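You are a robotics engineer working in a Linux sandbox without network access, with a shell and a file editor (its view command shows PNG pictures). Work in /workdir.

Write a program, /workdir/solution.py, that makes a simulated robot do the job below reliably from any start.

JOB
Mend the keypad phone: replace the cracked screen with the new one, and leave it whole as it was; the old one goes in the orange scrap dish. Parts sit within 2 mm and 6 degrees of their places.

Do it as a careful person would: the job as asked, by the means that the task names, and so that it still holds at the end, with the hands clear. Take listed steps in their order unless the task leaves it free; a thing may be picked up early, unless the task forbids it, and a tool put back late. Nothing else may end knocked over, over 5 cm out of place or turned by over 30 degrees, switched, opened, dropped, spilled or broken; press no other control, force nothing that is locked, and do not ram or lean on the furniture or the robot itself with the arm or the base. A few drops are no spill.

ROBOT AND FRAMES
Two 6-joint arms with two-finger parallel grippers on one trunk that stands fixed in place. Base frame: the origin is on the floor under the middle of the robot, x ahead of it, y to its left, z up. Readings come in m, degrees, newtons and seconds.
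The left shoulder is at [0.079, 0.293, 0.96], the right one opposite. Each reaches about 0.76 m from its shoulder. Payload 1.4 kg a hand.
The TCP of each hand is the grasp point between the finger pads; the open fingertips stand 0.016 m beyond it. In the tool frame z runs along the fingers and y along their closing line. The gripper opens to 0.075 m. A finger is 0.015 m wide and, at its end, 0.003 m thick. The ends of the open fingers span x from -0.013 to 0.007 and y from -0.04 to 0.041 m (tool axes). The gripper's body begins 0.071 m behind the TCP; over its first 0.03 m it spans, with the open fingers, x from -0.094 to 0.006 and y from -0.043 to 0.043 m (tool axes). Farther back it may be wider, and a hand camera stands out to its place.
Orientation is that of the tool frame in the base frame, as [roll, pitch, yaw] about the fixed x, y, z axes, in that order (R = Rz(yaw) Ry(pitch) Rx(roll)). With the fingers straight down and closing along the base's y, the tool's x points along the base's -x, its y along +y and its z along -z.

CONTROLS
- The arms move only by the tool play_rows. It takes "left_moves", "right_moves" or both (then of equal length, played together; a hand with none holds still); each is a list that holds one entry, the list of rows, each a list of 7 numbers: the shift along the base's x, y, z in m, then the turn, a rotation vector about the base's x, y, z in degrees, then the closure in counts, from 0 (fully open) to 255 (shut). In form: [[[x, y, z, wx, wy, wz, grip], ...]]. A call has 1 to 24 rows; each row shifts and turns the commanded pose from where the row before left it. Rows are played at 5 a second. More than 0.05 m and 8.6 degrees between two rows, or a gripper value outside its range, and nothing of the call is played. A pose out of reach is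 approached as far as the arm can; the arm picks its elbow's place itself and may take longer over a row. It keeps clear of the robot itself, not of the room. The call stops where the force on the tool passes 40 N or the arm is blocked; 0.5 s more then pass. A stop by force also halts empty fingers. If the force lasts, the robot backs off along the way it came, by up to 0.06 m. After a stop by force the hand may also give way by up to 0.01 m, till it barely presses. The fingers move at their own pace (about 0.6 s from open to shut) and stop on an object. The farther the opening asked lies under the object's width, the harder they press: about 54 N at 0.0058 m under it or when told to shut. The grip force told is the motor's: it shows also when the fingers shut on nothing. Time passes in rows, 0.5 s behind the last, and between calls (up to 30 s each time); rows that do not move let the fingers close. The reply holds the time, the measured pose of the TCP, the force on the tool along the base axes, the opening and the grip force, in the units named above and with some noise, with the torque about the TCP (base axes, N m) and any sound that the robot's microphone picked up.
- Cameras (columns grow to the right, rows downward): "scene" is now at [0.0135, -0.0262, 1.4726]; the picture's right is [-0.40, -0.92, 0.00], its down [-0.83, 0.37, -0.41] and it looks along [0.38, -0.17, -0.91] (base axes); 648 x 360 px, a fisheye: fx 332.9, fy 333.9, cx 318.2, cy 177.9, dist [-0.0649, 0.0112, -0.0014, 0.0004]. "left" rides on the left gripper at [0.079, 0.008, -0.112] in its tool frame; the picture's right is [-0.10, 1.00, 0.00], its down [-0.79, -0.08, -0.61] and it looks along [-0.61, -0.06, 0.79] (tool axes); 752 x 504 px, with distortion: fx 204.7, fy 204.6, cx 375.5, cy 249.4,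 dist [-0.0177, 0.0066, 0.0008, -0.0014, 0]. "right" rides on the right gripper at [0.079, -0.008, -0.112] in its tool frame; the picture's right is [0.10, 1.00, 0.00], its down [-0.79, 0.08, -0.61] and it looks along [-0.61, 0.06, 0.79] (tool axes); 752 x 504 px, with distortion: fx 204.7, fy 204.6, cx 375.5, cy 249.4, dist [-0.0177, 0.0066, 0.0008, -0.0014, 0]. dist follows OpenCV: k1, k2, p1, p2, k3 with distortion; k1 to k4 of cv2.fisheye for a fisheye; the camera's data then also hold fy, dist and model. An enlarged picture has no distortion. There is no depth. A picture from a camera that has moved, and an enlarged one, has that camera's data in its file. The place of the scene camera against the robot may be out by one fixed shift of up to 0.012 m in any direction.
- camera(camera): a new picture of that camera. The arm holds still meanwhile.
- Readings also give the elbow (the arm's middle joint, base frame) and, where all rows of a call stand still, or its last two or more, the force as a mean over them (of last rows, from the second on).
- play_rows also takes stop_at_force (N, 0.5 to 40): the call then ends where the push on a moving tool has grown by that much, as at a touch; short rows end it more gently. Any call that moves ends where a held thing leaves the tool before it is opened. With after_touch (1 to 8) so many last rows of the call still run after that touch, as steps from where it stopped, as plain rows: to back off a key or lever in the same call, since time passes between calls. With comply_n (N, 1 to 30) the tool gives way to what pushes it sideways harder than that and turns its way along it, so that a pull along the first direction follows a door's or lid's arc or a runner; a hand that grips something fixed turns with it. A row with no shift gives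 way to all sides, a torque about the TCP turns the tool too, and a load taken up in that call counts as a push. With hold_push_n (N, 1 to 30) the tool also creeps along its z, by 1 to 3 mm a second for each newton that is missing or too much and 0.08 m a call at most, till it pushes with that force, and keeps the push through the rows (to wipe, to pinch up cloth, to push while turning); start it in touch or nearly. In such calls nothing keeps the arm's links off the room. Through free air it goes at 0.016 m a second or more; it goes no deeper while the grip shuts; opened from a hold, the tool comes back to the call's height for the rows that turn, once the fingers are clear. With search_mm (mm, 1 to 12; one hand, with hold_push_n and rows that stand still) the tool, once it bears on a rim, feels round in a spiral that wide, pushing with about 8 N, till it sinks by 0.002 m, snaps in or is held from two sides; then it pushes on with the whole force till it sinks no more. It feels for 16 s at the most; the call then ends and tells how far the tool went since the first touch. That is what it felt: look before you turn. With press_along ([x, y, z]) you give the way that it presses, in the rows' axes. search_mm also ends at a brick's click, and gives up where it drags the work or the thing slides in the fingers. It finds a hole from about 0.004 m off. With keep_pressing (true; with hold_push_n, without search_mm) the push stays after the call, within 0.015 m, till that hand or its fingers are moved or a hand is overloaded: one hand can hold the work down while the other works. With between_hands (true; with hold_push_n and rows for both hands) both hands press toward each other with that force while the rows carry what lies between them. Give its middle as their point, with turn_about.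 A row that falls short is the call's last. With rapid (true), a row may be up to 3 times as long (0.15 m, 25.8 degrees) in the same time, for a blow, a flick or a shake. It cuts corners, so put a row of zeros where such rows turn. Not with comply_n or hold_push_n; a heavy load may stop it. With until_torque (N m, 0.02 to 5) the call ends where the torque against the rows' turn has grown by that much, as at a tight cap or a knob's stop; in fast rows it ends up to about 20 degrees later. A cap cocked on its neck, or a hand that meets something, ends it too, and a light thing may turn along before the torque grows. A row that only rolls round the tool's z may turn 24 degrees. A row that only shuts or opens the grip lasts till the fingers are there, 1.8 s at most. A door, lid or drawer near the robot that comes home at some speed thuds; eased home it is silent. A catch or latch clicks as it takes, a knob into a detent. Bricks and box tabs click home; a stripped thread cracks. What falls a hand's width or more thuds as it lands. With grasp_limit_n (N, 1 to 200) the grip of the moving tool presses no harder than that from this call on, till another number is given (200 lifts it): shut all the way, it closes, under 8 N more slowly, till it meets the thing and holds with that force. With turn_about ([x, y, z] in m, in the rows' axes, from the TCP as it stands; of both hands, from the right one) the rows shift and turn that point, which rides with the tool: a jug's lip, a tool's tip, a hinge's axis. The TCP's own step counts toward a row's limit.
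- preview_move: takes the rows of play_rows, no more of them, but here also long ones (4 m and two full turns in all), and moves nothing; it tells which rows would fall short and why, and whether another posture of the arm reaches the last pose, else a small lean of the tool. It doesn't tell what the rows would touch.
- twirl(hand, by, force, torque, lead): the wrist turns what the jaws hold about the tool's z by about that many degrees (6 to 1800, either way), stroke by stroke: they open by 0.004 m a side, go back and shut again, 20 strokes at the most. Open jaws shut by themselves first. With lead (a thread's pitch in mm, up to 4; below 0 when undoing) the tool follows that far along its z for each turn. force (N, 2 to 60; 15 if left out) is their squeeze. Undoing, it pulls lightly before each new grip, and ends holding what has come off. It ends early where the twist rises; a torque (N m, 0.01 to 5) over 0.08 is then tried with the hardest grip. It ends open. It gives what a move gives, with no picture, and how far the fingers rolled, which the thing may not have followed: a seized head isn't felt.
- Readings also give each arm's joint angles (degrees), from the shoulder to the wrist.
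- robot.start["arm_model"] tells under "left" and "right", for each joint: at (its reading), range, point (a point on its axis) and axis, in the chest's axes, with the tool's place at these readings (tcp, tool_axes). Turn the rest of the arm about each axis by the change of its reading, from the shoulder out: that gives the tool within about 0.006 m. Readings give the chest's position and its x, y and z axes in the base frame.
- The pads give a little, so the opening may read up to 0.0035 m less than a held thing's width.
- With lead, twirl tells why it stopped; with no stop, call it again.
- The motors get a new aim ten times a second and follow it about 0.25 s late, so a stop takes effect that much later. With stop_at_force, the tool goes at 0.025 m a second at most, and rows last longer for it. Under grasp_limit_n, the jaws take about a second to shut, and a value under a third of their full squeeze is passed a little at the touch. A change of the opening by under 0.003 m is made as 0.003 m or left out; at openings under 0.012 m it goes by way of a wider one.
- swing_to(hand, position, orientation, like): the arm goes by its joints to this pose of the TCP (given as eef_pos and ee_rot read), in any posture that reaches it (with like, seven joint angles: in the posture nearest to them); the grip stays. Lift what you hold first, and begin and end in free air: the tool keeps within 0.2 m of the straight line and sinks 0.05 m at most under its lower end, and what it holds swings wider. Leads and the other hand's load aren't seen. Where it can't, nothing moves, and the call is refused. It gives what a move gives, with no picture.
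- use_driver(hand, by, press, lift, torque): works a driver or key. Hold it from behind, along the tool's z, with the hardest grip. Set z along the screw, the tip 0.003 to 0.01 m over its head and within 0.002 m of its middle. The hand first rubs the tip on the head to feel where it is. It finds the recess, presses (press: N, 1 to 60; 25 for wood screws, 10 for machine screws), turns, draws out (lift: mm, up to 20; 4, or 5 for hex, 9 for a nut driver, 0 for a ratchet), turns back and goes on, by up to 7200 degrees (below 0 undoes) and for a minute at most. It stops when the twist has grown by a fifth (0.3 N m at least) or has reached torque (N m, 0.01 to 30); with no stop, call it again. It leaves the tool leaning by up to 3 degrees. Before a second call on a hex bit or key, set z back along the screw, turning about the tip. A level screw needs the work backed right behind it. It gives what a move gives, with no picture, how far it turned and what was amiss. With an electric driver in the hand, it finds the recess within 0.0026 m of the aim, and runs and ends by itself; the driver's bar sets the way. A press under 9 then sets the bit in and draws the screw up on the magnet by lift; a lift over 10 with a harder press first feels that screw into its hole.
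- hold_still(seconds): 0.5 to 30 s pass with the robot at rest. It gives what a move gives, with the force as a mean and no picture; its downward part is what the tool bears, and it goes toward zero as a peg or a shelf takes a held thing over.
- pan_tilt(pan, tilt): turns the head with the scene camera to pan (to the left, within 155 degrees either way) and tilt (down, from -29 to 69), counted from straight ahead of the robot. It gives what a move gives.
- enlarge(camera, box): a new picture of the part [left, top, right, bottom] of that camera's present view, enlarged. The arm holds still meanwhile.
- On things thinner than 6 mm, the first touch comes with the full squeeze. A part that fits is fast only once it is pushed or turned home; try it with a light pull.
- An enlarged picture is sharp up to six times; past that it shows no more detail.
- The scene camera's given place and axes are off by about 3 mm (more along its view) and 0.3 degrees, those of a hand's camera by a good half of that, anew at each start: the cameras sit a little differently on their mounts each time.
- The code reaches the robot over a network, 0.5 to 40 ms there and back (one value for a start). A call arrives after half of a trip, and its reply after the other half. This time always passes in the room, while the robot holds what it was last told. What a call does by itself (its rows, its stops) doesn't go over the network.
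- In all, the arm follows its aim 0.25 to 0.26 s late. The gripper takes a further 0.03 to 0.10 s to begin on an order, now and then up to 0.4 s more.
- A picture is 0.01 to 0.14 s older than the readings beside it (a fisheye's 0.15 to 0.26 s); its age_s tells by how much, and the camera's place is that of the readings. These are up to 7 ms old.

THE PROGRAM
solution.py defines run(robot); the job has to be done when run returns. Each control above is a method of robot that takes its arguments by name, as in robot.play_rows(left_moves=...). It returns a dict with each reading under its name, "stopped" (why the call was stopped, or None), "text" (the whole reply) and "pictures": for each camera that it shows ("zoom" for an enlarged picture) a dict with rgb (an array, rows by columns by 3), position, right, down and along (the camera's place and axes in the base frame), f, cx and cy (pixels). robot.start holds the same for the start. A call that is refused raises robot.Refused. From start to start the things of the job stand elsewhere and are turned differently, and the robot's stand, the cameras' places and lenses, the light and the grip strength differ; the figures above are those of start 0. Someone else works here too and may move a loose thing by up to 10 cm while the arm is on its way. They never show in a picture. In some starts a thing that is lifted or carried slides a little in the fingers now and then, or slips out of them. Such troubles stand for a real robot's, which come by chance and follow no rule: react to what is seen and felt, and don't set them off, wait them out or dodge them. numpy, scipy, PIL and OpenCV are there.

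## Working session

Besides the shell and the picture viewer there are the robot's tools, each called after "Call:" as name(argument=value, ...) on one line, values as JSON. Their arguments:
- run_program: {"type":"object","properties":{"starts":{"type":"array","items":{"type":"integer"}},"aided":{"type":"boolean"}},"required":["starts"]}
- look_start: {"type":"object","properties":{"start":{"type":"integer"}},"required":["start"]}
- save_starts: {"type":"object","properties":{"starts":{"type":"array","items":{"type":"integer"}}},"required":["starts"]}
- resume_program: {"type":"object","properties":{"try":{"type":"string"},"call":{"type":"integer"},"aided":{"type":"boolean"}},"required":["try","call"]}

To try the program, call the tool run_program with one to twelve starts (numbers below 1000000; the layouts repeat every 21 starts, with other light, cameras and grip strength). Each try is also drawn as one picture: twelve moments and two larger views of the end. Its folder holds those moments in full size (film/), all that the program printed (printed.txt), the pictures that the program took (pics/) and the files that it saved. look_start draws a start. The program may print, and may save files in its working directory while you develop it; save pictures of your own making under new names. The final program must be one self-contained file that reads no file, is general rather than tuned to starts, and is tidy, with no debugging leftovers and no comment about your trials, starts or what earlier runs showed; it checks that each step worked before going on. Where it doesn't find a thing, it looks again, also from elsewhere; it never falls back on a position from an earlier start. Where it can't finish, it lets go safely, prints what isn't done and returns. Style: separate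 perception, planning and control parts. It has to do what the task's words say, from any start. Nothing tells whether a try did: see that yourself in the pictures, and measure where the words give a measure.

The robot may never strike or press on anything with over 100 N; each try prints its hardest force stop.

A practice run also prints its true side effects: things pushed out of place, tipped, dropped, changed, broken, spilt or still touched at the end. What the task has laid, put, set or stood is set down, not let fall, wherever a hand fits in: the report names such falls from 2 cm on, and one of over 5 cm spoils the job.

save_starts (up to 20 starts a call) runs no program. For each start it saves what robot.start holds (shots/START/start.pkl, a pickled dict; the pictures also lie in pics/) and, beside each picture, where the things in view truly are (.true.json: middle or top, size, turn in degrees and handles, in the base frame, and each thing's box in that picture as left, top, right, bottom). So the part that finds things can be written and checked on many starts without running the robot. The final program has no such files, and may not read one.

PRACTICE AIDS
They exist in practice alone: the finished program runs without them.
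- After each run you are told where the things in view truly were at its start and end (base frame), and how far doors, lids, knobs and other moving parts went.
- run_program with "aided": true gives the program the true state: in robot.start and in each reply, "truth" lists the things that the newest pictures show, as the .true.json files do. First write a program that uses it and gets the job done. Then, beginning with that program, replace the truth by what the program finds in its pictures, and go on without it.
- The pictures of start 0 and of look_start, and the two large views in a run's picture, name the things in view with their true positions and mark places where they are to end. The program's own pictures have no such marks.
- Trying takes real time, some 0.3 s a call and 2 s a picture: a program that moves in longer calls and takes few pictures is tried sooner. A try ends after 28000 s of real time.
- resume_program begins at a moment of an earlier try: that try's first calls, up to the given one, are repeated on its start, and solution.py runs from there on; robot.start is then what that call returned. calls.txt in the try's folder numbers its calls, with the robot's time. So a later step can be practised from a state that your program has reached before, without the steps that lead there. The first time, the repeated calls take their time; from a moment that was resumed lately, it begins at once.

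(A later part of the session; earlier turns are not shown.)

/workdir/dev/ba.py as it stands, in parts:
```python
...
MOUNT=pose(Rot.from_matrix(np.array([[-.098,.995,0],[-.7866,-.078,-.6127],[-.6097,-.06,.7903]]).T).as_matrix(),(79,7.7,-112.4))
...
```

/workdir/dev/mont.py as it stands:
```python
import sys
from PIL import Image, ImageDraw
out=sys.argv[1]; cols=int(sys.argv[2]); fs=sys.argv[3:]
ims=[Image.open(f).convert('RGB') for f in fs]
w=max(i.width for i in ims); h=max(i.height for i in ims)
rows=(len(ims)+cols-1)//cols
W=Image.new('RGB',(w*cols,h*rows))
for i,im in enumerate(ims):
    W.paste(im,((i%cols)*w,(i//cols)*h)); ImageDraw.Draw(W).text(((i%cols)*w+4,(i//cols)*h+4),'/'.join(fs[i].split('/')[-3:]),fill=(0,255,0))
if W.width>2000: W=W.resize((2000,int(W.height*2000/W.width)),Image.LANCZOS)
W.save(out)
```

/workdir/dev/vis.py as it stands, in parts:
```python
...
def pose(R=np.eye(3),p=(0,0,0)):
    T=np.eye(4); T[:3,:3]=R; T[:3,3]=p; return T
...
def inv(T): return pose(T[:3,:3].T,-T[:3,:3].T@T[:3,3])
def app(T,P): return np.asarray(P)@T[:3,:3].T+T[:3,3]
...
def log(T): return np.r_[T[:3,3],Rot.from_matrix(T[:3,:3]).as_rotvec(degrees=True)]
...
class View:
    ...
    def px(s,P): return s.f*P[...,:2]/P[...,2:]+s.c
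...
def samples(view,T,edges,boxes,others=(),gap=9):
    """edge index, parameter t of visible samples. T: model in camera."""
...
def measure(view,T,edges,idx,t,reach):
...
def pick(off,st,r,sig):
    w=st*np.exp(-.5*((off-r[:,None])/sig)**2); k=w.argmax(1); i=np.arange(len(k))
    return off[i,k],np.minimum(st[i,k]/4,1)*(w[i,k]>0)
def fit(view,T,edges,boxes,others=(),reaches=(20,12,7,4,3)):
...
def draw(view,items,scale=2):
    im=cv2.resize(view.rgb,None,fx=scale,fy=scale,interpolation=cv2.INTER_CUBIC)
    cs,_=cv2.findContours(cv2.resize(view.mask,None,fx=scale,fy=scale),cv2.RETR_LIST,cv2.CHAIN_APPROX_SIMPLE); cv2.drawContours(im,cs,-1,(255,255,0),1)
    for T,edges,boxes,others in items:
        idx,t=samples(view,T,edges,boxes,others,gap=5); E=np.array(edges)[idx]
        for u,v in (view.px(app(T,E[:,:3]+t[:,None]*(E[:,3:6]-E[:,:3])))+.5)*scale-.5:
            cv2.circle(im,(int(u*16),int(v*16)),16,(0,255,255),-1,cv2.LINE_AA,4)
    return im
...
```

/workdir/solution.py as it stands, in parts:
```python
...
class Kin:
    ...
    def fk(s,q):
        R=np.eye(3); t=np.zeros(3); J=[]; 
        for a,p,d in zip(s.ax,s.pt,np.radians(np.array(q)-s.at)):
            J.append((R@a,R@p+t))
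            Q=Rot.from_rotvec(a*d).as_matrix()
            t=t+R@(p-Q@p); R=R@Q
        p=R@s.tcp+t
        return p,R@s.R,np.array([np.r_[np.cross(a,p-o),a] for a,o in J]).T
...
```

```bash
cd /workdir; cat dev/t5.py | head -40; tail -14 runs/005_start2/solution.py; ls runs/005_start2/pics; python - <<'EOF'
import sys; sys.path.insert(0,'/workdir/dev')
from vis import *; from kin import *
st=pickle.load(open('shots/2/start.pkl','rb')); K=Kin(st,'left')
E=[]
for n,k,r in pickle.load(open('runs/012_start2/log.pkl','rb')):
    if 'left_eef_pos' in r:
        p,R,J=K.fk(np.array(r['left_joint angles'])[K.idx]); E.append(np.r_[(p-r['left_eef_pos'])*1000,(Rot.from_matrix(R)*Rot.from_euler('xyz',r['left_ee_rot'],degrees=True).inv()).as_rotvec(degrees=True)])
print(np.mean(E,0),np.std(E,0)); print(K.pt*1000,K.ax,K.tcp)
EOF
```

```text
import sys; sys.path.insert(0,'/workdir/dev')
from vis import *; from kin import *
D=pickle.load(open('runs/009_start2/id.pkl','rb')); st=pickle.load(open('shots/2/start.pkl','rb')); K=Kin(st,'left')
def plot(ax,xs,ys,cs,xr,yr,title):
    im=np.full((330,500,3),255,np.uint8)
    f=lambda x,y:(int((x-xr[0])/(xr[1]-xr[0])*500),int(330-(y-yr[0])/(yr[1]-yr[0])*330))
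    for t in np.arange(np.ceil(yr[0]*5)/5,yr[1],.2): cv2.line(im,f(xr[0],t),f(xr[1],t),(220,220,220)); cv2.putText(im,'%.1f'%t,f(xr[0],t),0,.35,(0,0,0))
    for t in np.arange(np.ceil(xr[0]),xr[1],.5): cv2.line(im,f(t,yr[0]),f(t,yr[1]),(220,220,220)); cv2.putText(im,'%.1f'%t,f(t,yr[0]+.02),0,.35,(0,0,0))
    for x,y,c in zip(xs,ys,cs): cv2.circle(im,f(x,y),3,c,-1)
    cv2.putText(im,title,(60,15),0,.5,(0,0,0)); ax.append(im)
col={1:(0,0,255),4:(0,160,0),10:(255,0,0)}
A=[]
for j in range(6):
    plot(A,[d['qc'][j]-d['q0'][j] for d in D],[d['qc'][j]-d['q'][j] for d in D],[col[d['n']] for d in D],(-2.5,2.5),(-1,1),f'j{j+1}: lag vs demand')
DH=[d for d in D if d['H'] is not None]
qt=np.array([K.ik((d['H']@pose(p=(-3.7,-1,-16.2)))[:3,3]/1000,d['H'][:3,:3],d['q'])[0]-d['q'] for d in DH]); print(qt.mean(0),qt.std(0))
for j in range(6):
    plot(A,[d['q'][j]-d['q0'][j] for d in DH],qt[:,j]-qt[:,j].mean(),[col[d['n']] for d in DH],(-2.5,2.5),(-.5,.5),f'j{j+1}: true-read vs move')
cv2.imwrite('/tmp/a.png',np.vstack([np.hstack(A[i:i+3]) for i in (0,3,6,9)]))
    def view(h,Q,yaw,tilt,dist,hw,roll=0):
        R=Rz(yaw)@Ry(-tilt)@Rx(roll)@DOWN
        p=Q+R@(-np.array([0.079,0.008 if h=='left' else -0.008,-0.112])-dist*np.array([-.61+0.0,-.06 if h=='left' else .06,.79]))
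        x.goto(h,p,R,hold=2); x.show(h,str((p,yaw,tilt)))
        zoom_at(x,h,campic(x,h),Q,hw)
    Q=x.pose('left')[0]
    view('right',Q,90,45,0.24,63)
    x.call('camera',camera='right')
    x.goto('left',[0.35,0.05,0.88],Rz(-45)@DOWN,hold=2); x.show('left')
    zoom_at(x,'right',campic(x,'right'),Q,63)
    x.goto('left',[0.35,0.05,0.88],Rz(-90)@DOWN,hold=2); x.show('left')
    x.grip['left']=160; x.rows('left',[[0]*6+[160]]*3)
    zoom_at(x,'right',campic(x,'right'),Q,63)
    x.dump()
000_left.json
000_left.png
000_right.json
000_right.png
000_scene.json
000_scene.png
005_zoom.json
005_zoom.png
007_zoom.json
007_zoom.png
009_zoom.json
009_zoom.png
011_zoom.json
011_zoom.png
014_zoom.json
014_zoom.png
016_zoom.json
016_zoom.png
017_left.json
017_left.png
021_zoom.json
021_zoom.png
022_right.json
022_right.png
024_zoom.json
024_zoom.png
028_zoom.json
028_zoom.png
[ 0.26 -0.1   0.14 -0.    0.01 -0.03] [0.26 0.2  0.26 0.05 0.06 0.04]
[[  60.26  299.99  919.2 ]
 [  77.96  290.58  960.1 ]
 [ 121.45  267.58 1219.5 ]
 [ 341.53  151.23 1259.9 ]
 [ 377.03  132.42 1186.2 ]
 [ 342.23  150.43 1150.6 ]] [[ 0.    0.   -1.  ]
 [ 0.47  0.88  0.  ]
 [ 0.47  0.88  0.  ]
 [ 0.47  0.88  0.  ]
 [ 0.88 -0.47  0.01]
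 [-0.    0.01  1.  ]] [0.3  0.15 1.02]
```

```bash
cd /workdir; tail -32 runs/005_start2/solution.py | head -19; python dev/mont.py /tmp/m.png 2 runs/005_start2/pics/005_zoom.png runs/005_start2/pics/009_zoom.png runs/005_start2/pics/011_zoom.png runs/005_start2/pics/014_zoom.png; cat runs/005_start2/pics/005_zoom.json; cat runs/005_start2/pics/000_left.json
```

```text
    u,v=proj(pic,Q)[0]
    hh=hw*504/752
    u=np.clip(u,hw,751-hw); v=np.clip(v,hh,503-hh)
    return x.call('enlarge',camera=h,box=[int(u-hw),int(v-hh),int(u+hw),int(v+hh)])
def campic(x,h):
    p,R=x.pose(h); sg=1 if h=='left' else -1
    return dict(position=p+R@[0.079,0.008*sg,-0.112],right=R@[-.1*sg,.995,0],down=R@[-.79,-.08*sg,-.61],along=R@[-.61,-.06*sg,.79],f=204.7,cx=375.5,cy=249.4)
def run(robot):
    x=X(robot)
    M=np.array([0.386,0.162,0.757])
    x.rel('right',[0,-0.1,0.0])
    x.goto('left',[0.32,0.17,0.81],DOWN,hold=2); x.show('left')
    for g in (0,60,92,140,200,255):
        x.grip['left']=g; x.rows('left',[[0]*6+[g]]*3); x.show('left',g)
        x.call('enlarge',camera='left',box=[376-94,250-63-10,376+94,250+63-10])
    x.call('camera',camera='left')
    x.grip['left']=0
    x.goto('left',[0.35,0.05,0.88],DOWN,hold=2); x.show('left')
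    def view(h,Q,yaw,tilt,dist,hw,roll=0):
{"position": [0.2406, 0.1779, 0.9256], "right": [0.0961, 0.9953, -0.004], "down": [0.7869, -0.0735, 0.6126], "along": [0.6096, -0.062, -0.7903], "f": 812.5, "cx": 373.0, "cy": 289.6, "age_s": 0.105}{"position": [0.2192, 0.1584, 1.1314], "right": [0.0983, 0.9951, -0.0112], "down": [0.7851, -0.0706, 0.6154], "along": [0.6116, -0.0693, -0.7881], "f": 204.7, "cx": 375.5, "cy": 249.4, "fy": 204.6, "dist": [-0.0177, 0.0066, 0.0008, -0.0014, 0], "model": "radial", "age_s": 0.108}
```

View /tmp/m.png

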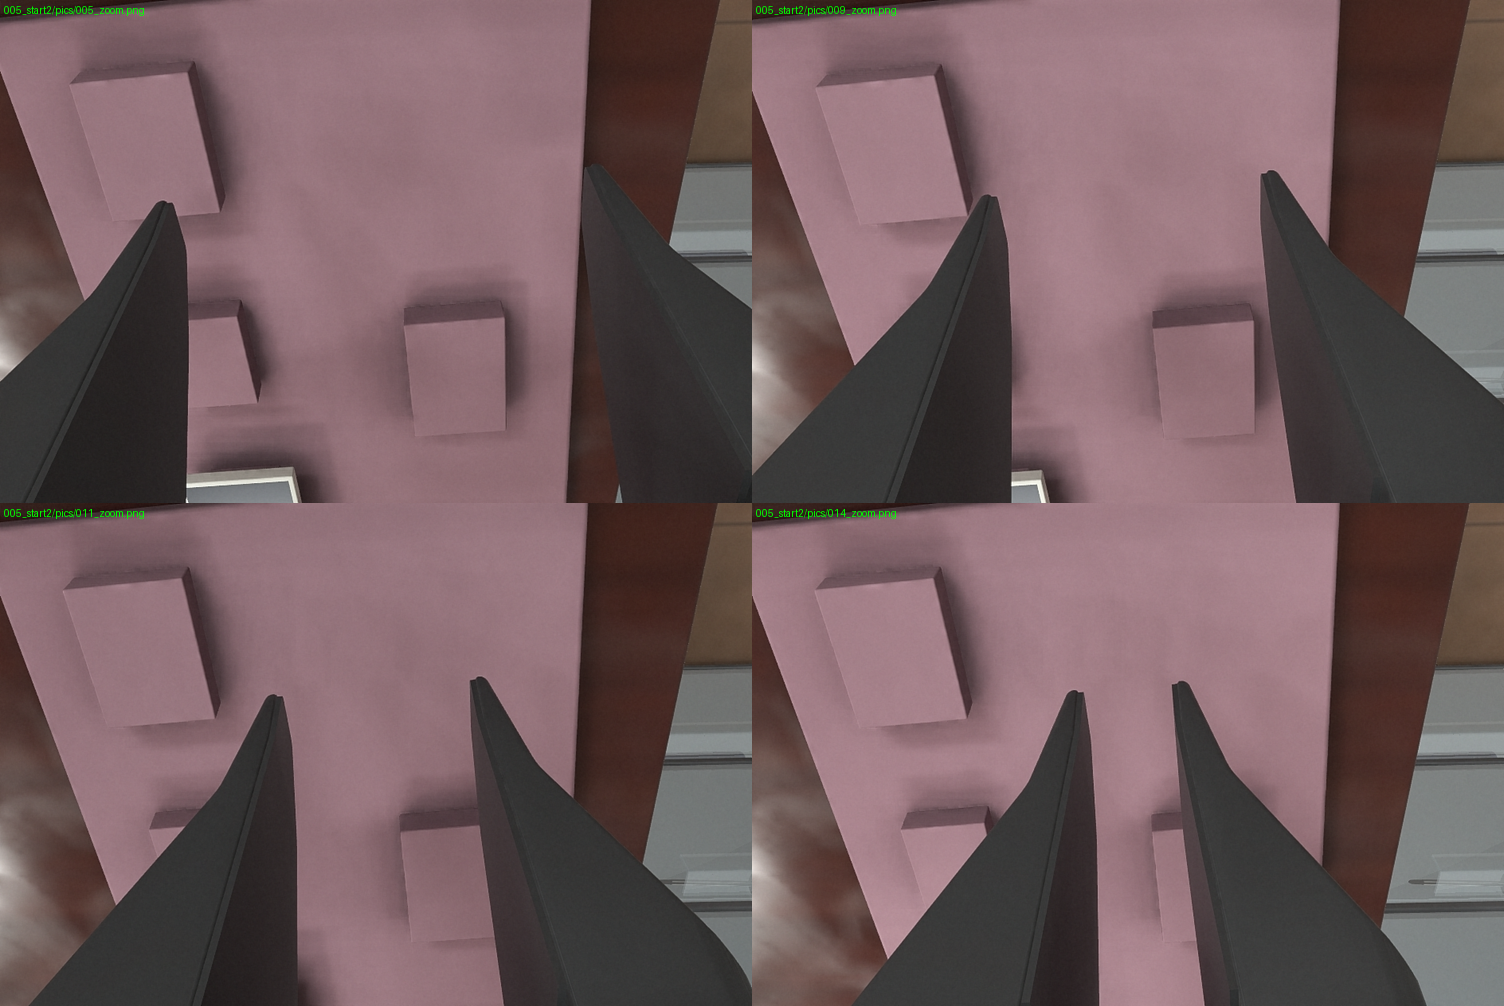

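```bash
cd /workdir; grep -i "open" runs/005_start2/printed.txt | head -8 | cut -c1-200; cat > dev/t11.py <<'EOF'
from ba import *
L=pickle.load(open('/workdir/runs/005_start2/log.pkl','rb'))
V=[];w=None
for it in L:
    r=it[-1]
    if 'left_opening' in r: w=r['left_opening']*1000
    if it[0]=='enlarge' and len(V)<5: V.append((View(r['pictures']['zoom']),w))
print([w for v,w in V])
G=pose(np.diag([-1.,1,-1]),(3.7,1.0,16.6)); T0=inv(MOUNT)@G
def fingers(p,w):
    E=[]
    for s in (1,-1):
        def e(a,b,inn):
            f=lambda q:(q[0],s*(w/2+q[1]),q[2]); E.append(np.r_[f(a),f(b),inn[0],s*inn[1],inn[2],-1,-.3,0])
        e((1,p['i'],p['z']),(9.5,p['i'],p['z2']),(0,0,1))
        e((p['a']+1,p['i'],1),(p['b'],p['i'],25),(-1,0,0))
        e((p['o0'],p['t0'],3),(p['o1'],p['t1'],20),(0,-1,0))
        e((p['o2'],p['t2'],28),(p['o3'],p['t3'],45),(0,-1,0))
        e((p['c'],.3,0.4),(p['c'],2,0.4),(1,0,1))
    return E
p=dict(i=0,z=0.4,z2=0.4,a=11,b=36,o0=-.5,t0=3.2,o1=-.5,t1=4.5,o2=-.5,t2=7,o3=-.5,t3=15,c=0)
free=[k for k in p if k!='i']
for reach in (30,20,12,8,5,3,3):
    M=[]
    for v,w in V:
        e=fingers(p,w); idx,t=samples(v,T0,e,[],gap=4); P,uv,n,off,st=measure(v,T0,e,idx,t,reach); o,wt=pick(off,st,np.zeros(len(t)),reach); M.append((idx,t,uv,n,o,wt))
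    def res(x):
        q={**p,**dict(zip(free,x))}; out=[]
        for (v,w),(idx,t,uv,n,o,wt) in zip(V,M):
            E=np.array(fingers(q,w))[idx]; out.append(wt*(((v.px(app(T0,E[:,:3]+t[:,None]*(E[:,3:6]-E[:,:3])))-uv)*n).sum(1)-o))
        return np.r_[np.concatenate(out),.05*(x-[p[k] for k in free])]
    r=least_squares(res,[p[k] for k in free],loss='cauchy',f_scale=reach/5); p.update(zip(free,r.x)); print(reach,np.median(np.abs(r.fun)),np.mean(np.abs(r.fun)<1))
print({k:round(float(v),2) for k,v in p.items()})
for i,(v,w) in enumerate(V):
    e=fingers(p,w); T,q,n=fit(v,T0,e,[],reaches=(8,4,3)); print(q,n,log(inv(T0)@T))
    Image.fromarray(draw(v,[(T0,e,[],())],2)[300:900]).save(f'/tmp/f{i}.png')
EOF
cd dev; python t11.py; cd ..; python dev/mont.py /tmp/m.png 1 /tmp/f1.png /tmp/f3.png
```

```text
 left 3.9 [0.3196, 0.1693, 0.8132] [-179.7, 0.0, -179.9] F [-0.3, -0.7, 1.0] open 0.075 0.1 None
0 left 5.0 [0.3196, 0.1693, 0.8132] [-179.7, 0.0, -179.9] F [-0.5, 0.3, 0.7] open 0.075 0.0 None
60 left 6.4 [0.3187, 0.1699, 0.8123] [-179.9, 0.1, -179.9] F [-1.0, -0.1, 0.4] open 0.057 0.1 None
92 left 7.6 [0.3191, 0.1701, 0.8121] [-179.8, 0.2, -179.9] F [0.5, -0.5, 0.8] open 0.0481 0.0 None
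140 left 8.9 [0.3192, 0.1703, 0.8121] [-179.8, 0.2, -179.9] F [0.5, -0.2, 1.1] open 0.034 0.0 None
200 left 10.3 [0.3192, 0.1704, 0.8121] [-179.8, 0.1, -179.9] F [-0.2, -0.5, -0.3] open 0.016 0.1 None
255 left 11.7 [0.3193, 0.1705, 0.8122] [-179.8, 0.1, -179.9] F [0.3, -0.4, -0.4] open 0.0 43.6 None
 left 13.7 [0.3506, 0.0499, 0.8782] [-180.0, 0.0, 179.8] F [-1.9, 2.0, -0.4] open 0.075 0.1 None
[75.0, 57.0, 48.099999999999994, 34.0, 16.0]
30 1.2030421076167532 0.4104938271604938
20 1.1304388736986961 0.4424581005586592
12 0.9485707236997029 0.5141304347826087
8 0.8234855468663842 0.5561555075593952
5 0.7822780443780009 0.569593147751606
3 0.7654927769609949 0.583778014941302
3 0.7542258134687153 0.5864262990455992
{'i': 0.0, 'z': 1.75, 'z2': 1.83, 'a': 8.18, 'b': 29.09, 'o0': -1.98, 't0': 2.42, 'o1': -1.8, 't1': 5.61, 'o2': -2.07, 't2': 6.49, 'o3': -2.03, 't3': 13.52, 'c': -0.19}
0.7857142857142857 84 [ 0.69 -0.5  -1.42  0.07  0.05  0.29]
0.9146341463414634 82 [ 0.47 -0.25 -1.04 -0.15  0.16 -0.2 ]
0.9135802469135802 81 [ 0.62 -0.31 -1.3  -0.04  0.13  0.02]
0.9 80 [ 0.25 -0.25 -0.84 -0.09  0.23 -0.12]
0.8974358974358975 78 [-0.27 -0.2  -0.35 -0.14  0.41 -0.26]
```

View /tmp/m.png

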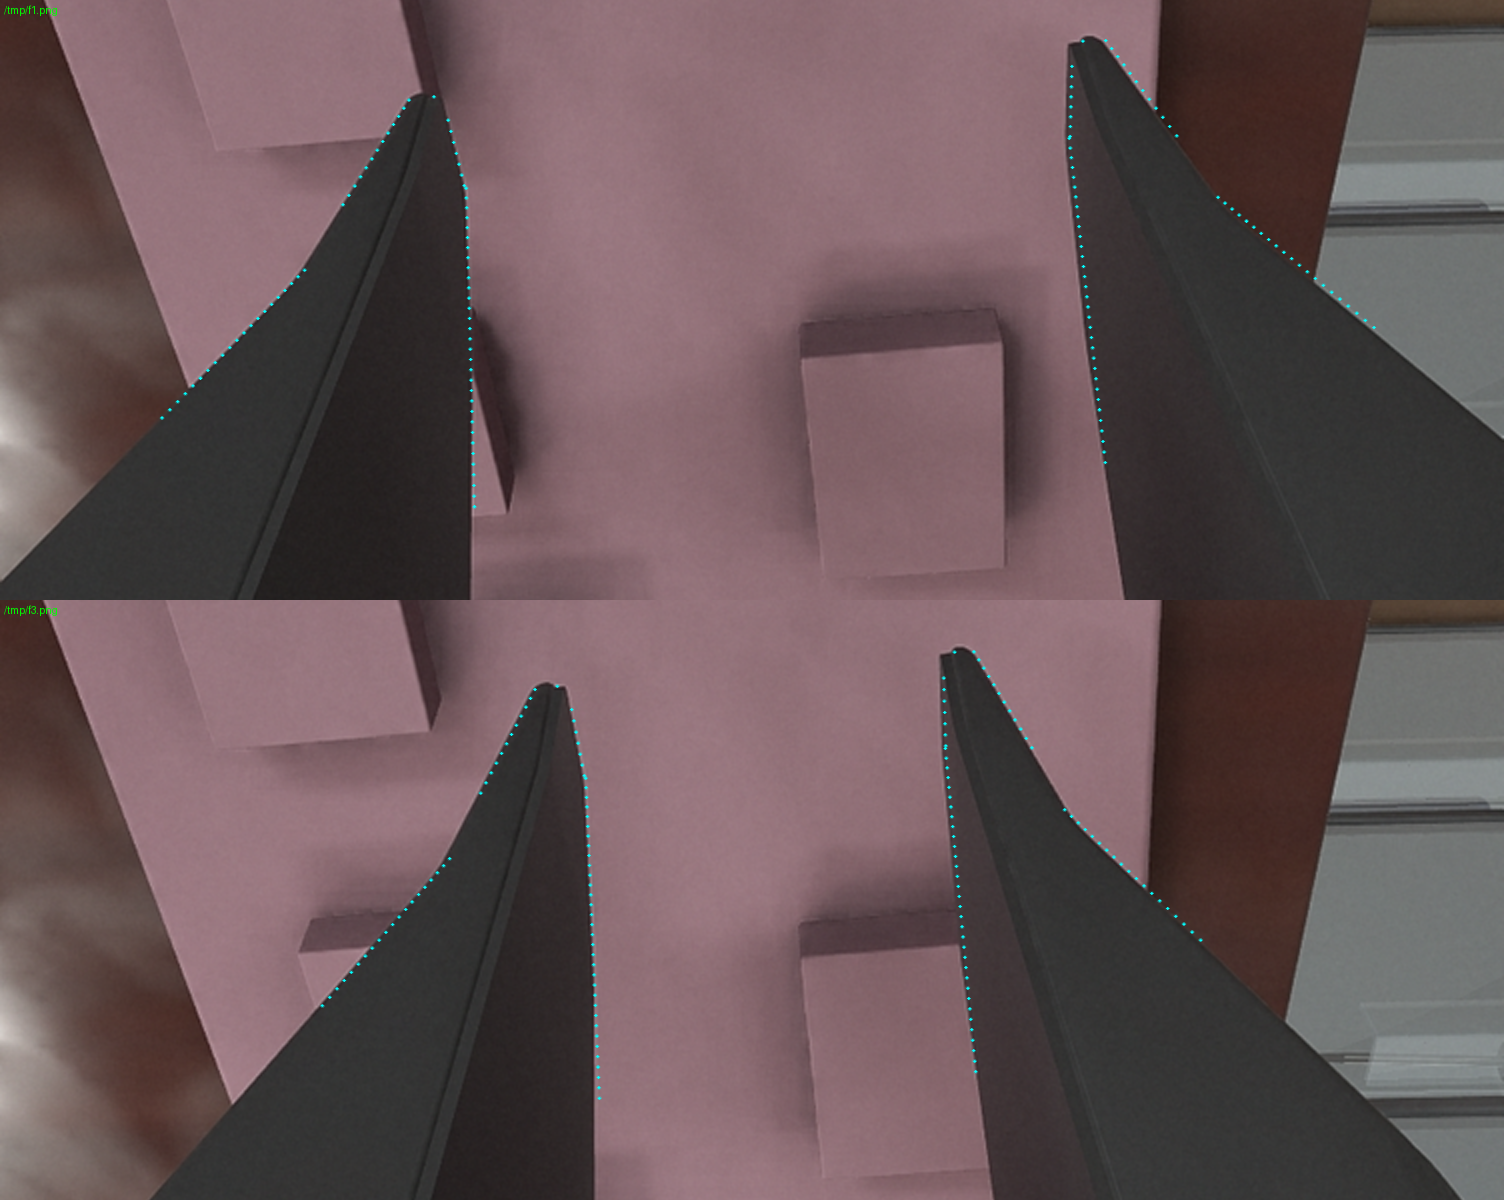

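```bash
cd /workdir; ls; ls dev; wc -l dev/*.py; cat dev/vis.py
```

```text
dev
pics
runs
shots
solution.py
start0
ba.py
base.py
exp.py
kin.py
mk.sh
mont.py
ortho.py
t1.py
t10.py
t11.py
t2.py
t3.py
t4.py
t5.py
t6.py
t7.py
t8.py
t9.py
vis.py
   50 dev/ba.py
   50 dev/base.py
   97 dev/exp.py
   29 dev/kin.py
   11 dev/mont.py
   20 dev/ortho.py
   18 dev/t1.py
   39 dev/t10.py
   36 dev/t11.py
   32 dev/t2.py
   14 dev/t3.py
   15 dev/t4.py
   19 dev/t5.py
   12 dev/t6.py
   23 dev/t7.py
   18 dev/t8.py
   19 dev/t9.py
  120 dev/vis.py
  622 total
import numpy as np, cv2, json
from scipy.spatial.transform import Rotation as Rot
from scipy.optimize import least_squares
np.set_printoptions(precision=2, suppress=True, linewidth=200)
def pose(R=np.eye(3),p=(0,0,0)):
    T=np.eye(4); T[:3,:3]=R; T[:3,3]=p; return T
def flat(x,y,z,yaw=0): return pose(Rot.from_euler('z',yaw,degrees=True).as_matrix(),(x,y,z))
def inv(T): return pose(T[:3,:3].T,-T[:3,:3].T@T[:3,3])
def app(T,P): return np.asarray(P)@T[:3,:3].T+T[:3,3]
def twist(v): return pose(Rot.from_rotvec(v[3:],degrees=True).as_matrix(),v[:3])
def log(T): return np.r_[T[:3,3],Rot.from_matrix(T[:3,:3]).as_rotvec(degrees=True)]
def loadpic(path):
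    p=json.load(open(path.replace('.png','.json')))
    p={k:(np.array(v) if isinstance(v,list) else v) for k,v in p.items()}
    p['rgb']=cv2.imread(path)[:,:,::-1].copy(); return p
class View:
    def __init__(s,pic):
        s.rgb=pic['rgb']; s.f=pic['f']; s.c=np.array([pic['cx'],pic['cy']])
        s.T=pose(Rot.from_matrix(np.stack([pic['right'],pic['down'],pic['along']],1)).as_matrix(),np.array(pic['position'])*1000)
        s.lab=cv2.GaussianBlur(cv2.cvtColor(s.rgb.astype(np.float32)/255,cv2.COLOR_RGB2Lab),(0,0),0.8)
        s.h,s.w=s.rgb.shape[:2]; s.mask=np.zeros((s.h,s.w),np.uint8)
    def px(s,P): return s.f*P[...,:2]/P[...,2:]+s.c
    def hide_fingers(s,tool,opening):
        Tc=inv(s.T)@tool
        for sg in (1,-1):
            secs=[(17.5,-7,8.5,4),(-6,-28,8.5,9),(-40,-55,8.5,25),(-70,-60,8.5,45)]
            for a,b in zip(secs,secs[1:]):
                P=[(x,sg*(opening/2+y),z) for z,x0,x1,t in (a,b) for x in (x0,x1) for y in (-1.5,t)]
                cv2.fillConvexPoly(s.mask,cv2.convexHull(np.round(s.px(app(Tc,P))).astype(np.int32)),1)
RED=(0,1,0.3); LIGHT=(1,0,0); YELLOW=(0.3,0,1); ANY=(0,0,0)
def neg(h): return tuple(-v for v in h)
def rect(x0,x1,y0,y1,z,hint=ANY,trim=1.0,sides='nflr'):
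    E={'r':((x0+trim,y0,z),(x1-trim,y0,z),(0,1,0)),'l':((x0+trim,y1,z),(x1-trim,y1,z),(0,-1,0)),
       'n':((x0,y0+trim,z),(x0,y1-trim,z),(1,0,0)),'f':((x1,y0+trim,z),(x1,y1-trim,z),(-1,0,0))}
    return [np.r_[E[k][0],E[k][1],E[k][2],hint] for k in sides]
def blocked(eye,P,boxes,shrink=0.35):
    if len(boxes)==0: return np.zeros(len(P),bool)
    B=np.array(boxes,float); lo=B[:,0::2]+shrink; hi=B[:,1::2]-shrink
    d=(eye-P); d=d/np.linalg.norm(d,axis=1)[:,None]; d[np.abs(d)<1e-9]=1e-9
    a=(lo[None]-P[:,None])/d[:,None]; b=(hi[None]-P[:,None])/d[:,None]
    t0=np.minimum(a,b).max(2); t1=np.maximum(a,b).min(2)
    return (t1>np.maximum(t0,0)).any(1)
def samples(view,T,edges,boxes,others=(),gap=9):
    """edge index, parameter t of visible samples. T: model in camera."""
    E=np.array(edges); L=np.linalg.norm(view.px(app(T,E[:,:3]))-view.px(app(T,E[:,3:6])),axis=1)
    n=np.clip((L/gap).astype(int),1,60); idx=np.repeat(np.arange(len(E)),n); t=np.concatenate([(np.arange(k)+.5)/k for k in n])
    P=E[idx,:3]+t[:,None]*(E[idx,3:6]-E[idx,:3]); C=app(T,P); uv=view.px(C)
    ok=(uv>6).all(1)&(uv[:,0]<view.w-7)&(uv[:,1]<view.h-7)&(C[:,2]>20)
    ok[ok]=view.mask[uv[ok,1].astype(int),uv[ok,0].astype(int)]==0
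    ok&=~blocked(inv(T)[:3,3],P,boxes)
    for To,bx in others: ok&=~blocked(inv(To)[:3,3],app(inv(To),C),bx,-0.5)
    return idx[ok],t[ok]
def measure(view,T,edges,idx,t,reach):
    E=np.array(edges)[idx]; P=E[:,:3]+t[:,None]*(E[:,3:6]-E[:,:3])
    uv=view.px(app(T,P)); d=(E[:,3:6]-E[:,:3]); d/=np.linalg.norm(d,axis=1)[:,None]
    tg=view.px(app(T,P+.1*d))-uv; tg/=np.linalg.norm(tg,axis=1)[:,None]
    n=np.stack([-tg[:,1],tg[:,0]],1); n*=np.sign(((view.px(app(T,P+.1*E[:,6:9]))-uv)*n).sum(1))[:,None]
    s=np.arange(-reach-2,reach+2.01,.5); prof=0
    for k in (-3,-1.5,0,1.5,3):
        G=(uv[:,None]+s[None,:,None]*n[:,None]+k*tg[:,None]).astype(np.float32)
        prof=prof+cv2.remap(view.lab,G[...,0],G[...,1],cv2.INTER_LINEAR,borderMode=cv2.BORDER_REPLICATE)/5
    g=prof[:,2:]-prof[:,:-2]; s=s[1:-1]
    h=E[:,9:12]; hn=np.linalg.norm(h,axis=1)[:,None]
    sc=np.where(hn>0,np.maximum(0,(g*h[:,None]).sum(2)/np.maximum(hn,1e-6)),np.linalg.norm(g,axis=2))
    a,b,c=sc[:,:-2],sc[:,1:-1],sc[:,2:]
    peak=(b>=a)&(b>c)&(b>1.0)
    off=s[1:-1]+.25*(a-c)/np.minimum(a-2*b+c,-1e-6)
    return P,uv,n,np.where(peak,off,0),np.where(peak,b,0)
def pick(off,st,r,sig):
    w=st*np.exp(-.5*((off-r[:,None])/sig)**2); k=w.argmax(1); i=np.arange(len(k))
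    return off[i,k],np.minimum(st[i,k]/4,1)*(w[i,k]>0)
def fit(view,T,edges,boxes,others=(),reaches=(20,12,7,4,3)):
    for reach in reaches:
        idx,t=samples(view,T,edges,boxes,others)
        P,uv,n,off,st=measure(view,T,edges,idx,t,reach)
        for it in range(6):
            r=((view.px(app(T,P))-uv)*n).sum(1)
            o,w=pick(off,st,r,reach/1.5); e=o-r
            w=w/(1+(e/(reach/5))**2)
            J=np.stack([((view.px(app(T@twist(np.eye(6)[k]*.01),P))-uv)*n).sum(1)-r for k in range(6)],1)/.01
            T=T@twist(np.linalg.solve(J.T@(J*w[:,None])+np.eye(6)*.5,J.T@(w*e)))
    return T,np.mean((np.abs(e)<1.2)&(w>0)),len(e)
def search(view,T,edges,boxes,others=(),span=60,turns=(-6,-3,0,3,6),scales=(.95,1,1.05)):
    k=3
    small=cv2.GaussianBlur(cv2.resize(view.lab,None,fx=1/k,fy=1/k,interpolation=cv2.INTER_AREA),(0,0),1.0)
    gx=cv2.Sobel(small,-1,1,0,scale=1/8); gy=cv2.Sobel(small,-1,0,1,scale=1/8)
    m=cv2.resize(view.mask,small.shape[1::-1],interpolation=cv2.INTER_NEAREST)>0; gx[m]=0; gy[m]=0
    R=span//k; pad=R+60
    gx,gy=[np.pad(g,((pad,pad),(pad,pad),(0,0))) for g in (gx,gy)]
    idx,t=samples(view,T,edges,boxes,others,gap=16)
    P,uv,n,_,_=measure(view,T,edges,idx,t,1); H=np.array(edges)[idx,9:12]
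    mid=app(T,P.mean(0)); best=(-1,)
    maps=[]
    for ni,h in zip(n,H): maps.append((ni,h))
    res=[]
    for a in turns:
        for sc in scales:
            T2=pose(p=mid*sc)@pose(Rot.from_rotvec(mid/np.linalg.norm(mid)*a,degrees=True).as_matrix())@pose(p=-mid)@T
            q=np.round((view.px(app(T2,P))+.5)/k-.5).astype(int)+pad; tot=0
            for (u,v),ni,h in zip(q,n,H):
                sl=(slice(v-R,v+R+1),slice(u-R,u+R+1)); g=gx[sl]*ni[0]+gy[sl]*ni[1]
                val=np.maximum(g@h/np.linalg.norm(h),0) if h.any() else np.linalg.norm(g,axis=2)
                tot=tot+val/(val+2)
            j=np.unravel_index(tot.argmax(),tot.shape)
            if tot[j]>best[0]: best=(tot[j],T2,(np.array(j[::-1])-R)*k)
    _,T2,d=best
    a=mid/np.linalg.norm(mid); b=np.r_[(view.px(mid)+d-view.c)/view.f,1]; b/=np.linalg.norm(b)
    return pose(Rot.from_rotvec(np.cross(a,b)).as_matrix())@T2
def draw(view,items,scale=2):
    im=cv2.resize(view.rgb,None,fx=scale,fy=scale,interpolation=cv2.INTER_CUBIC)
    cs,_=cv2.findContours(cv2.resize(view.mask,None,fx=scale,fy=scale),cv2.RETR_LIST,cv2.CHAIN_APPROX_SIMPLE); cv2.drawContours(im,cs,-1,(255,255,0),1)
    for T,edges,boxes,others in items:
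        idx,t=samples(view,T,edges,boxes,others,gap=5); E=np.array(edges)[idx]
        for u,v in (view.px(app(T,E[:,:3]+t[:,None]*(E[:,3:6]-E[:,:3])))+.5)*scale-.5:
            cv2.circle(im,(int(u*16),int(v*16)),16,(0,255,255),-1,cv2.LINE_AA,4)
    return im
def tool_of(view,hand='left'):
    sg=1 if hand=='left' else -1
    Rm=Rot.from_matrix(np.array([[-.1*sg,.995,0],[-.79,-.079*sg,-.608],[-.605,-.061*sg,.794]]).T).as_matrix()
    return view.T@inv(pose(Rm,(79,8*sg,-112)))
```

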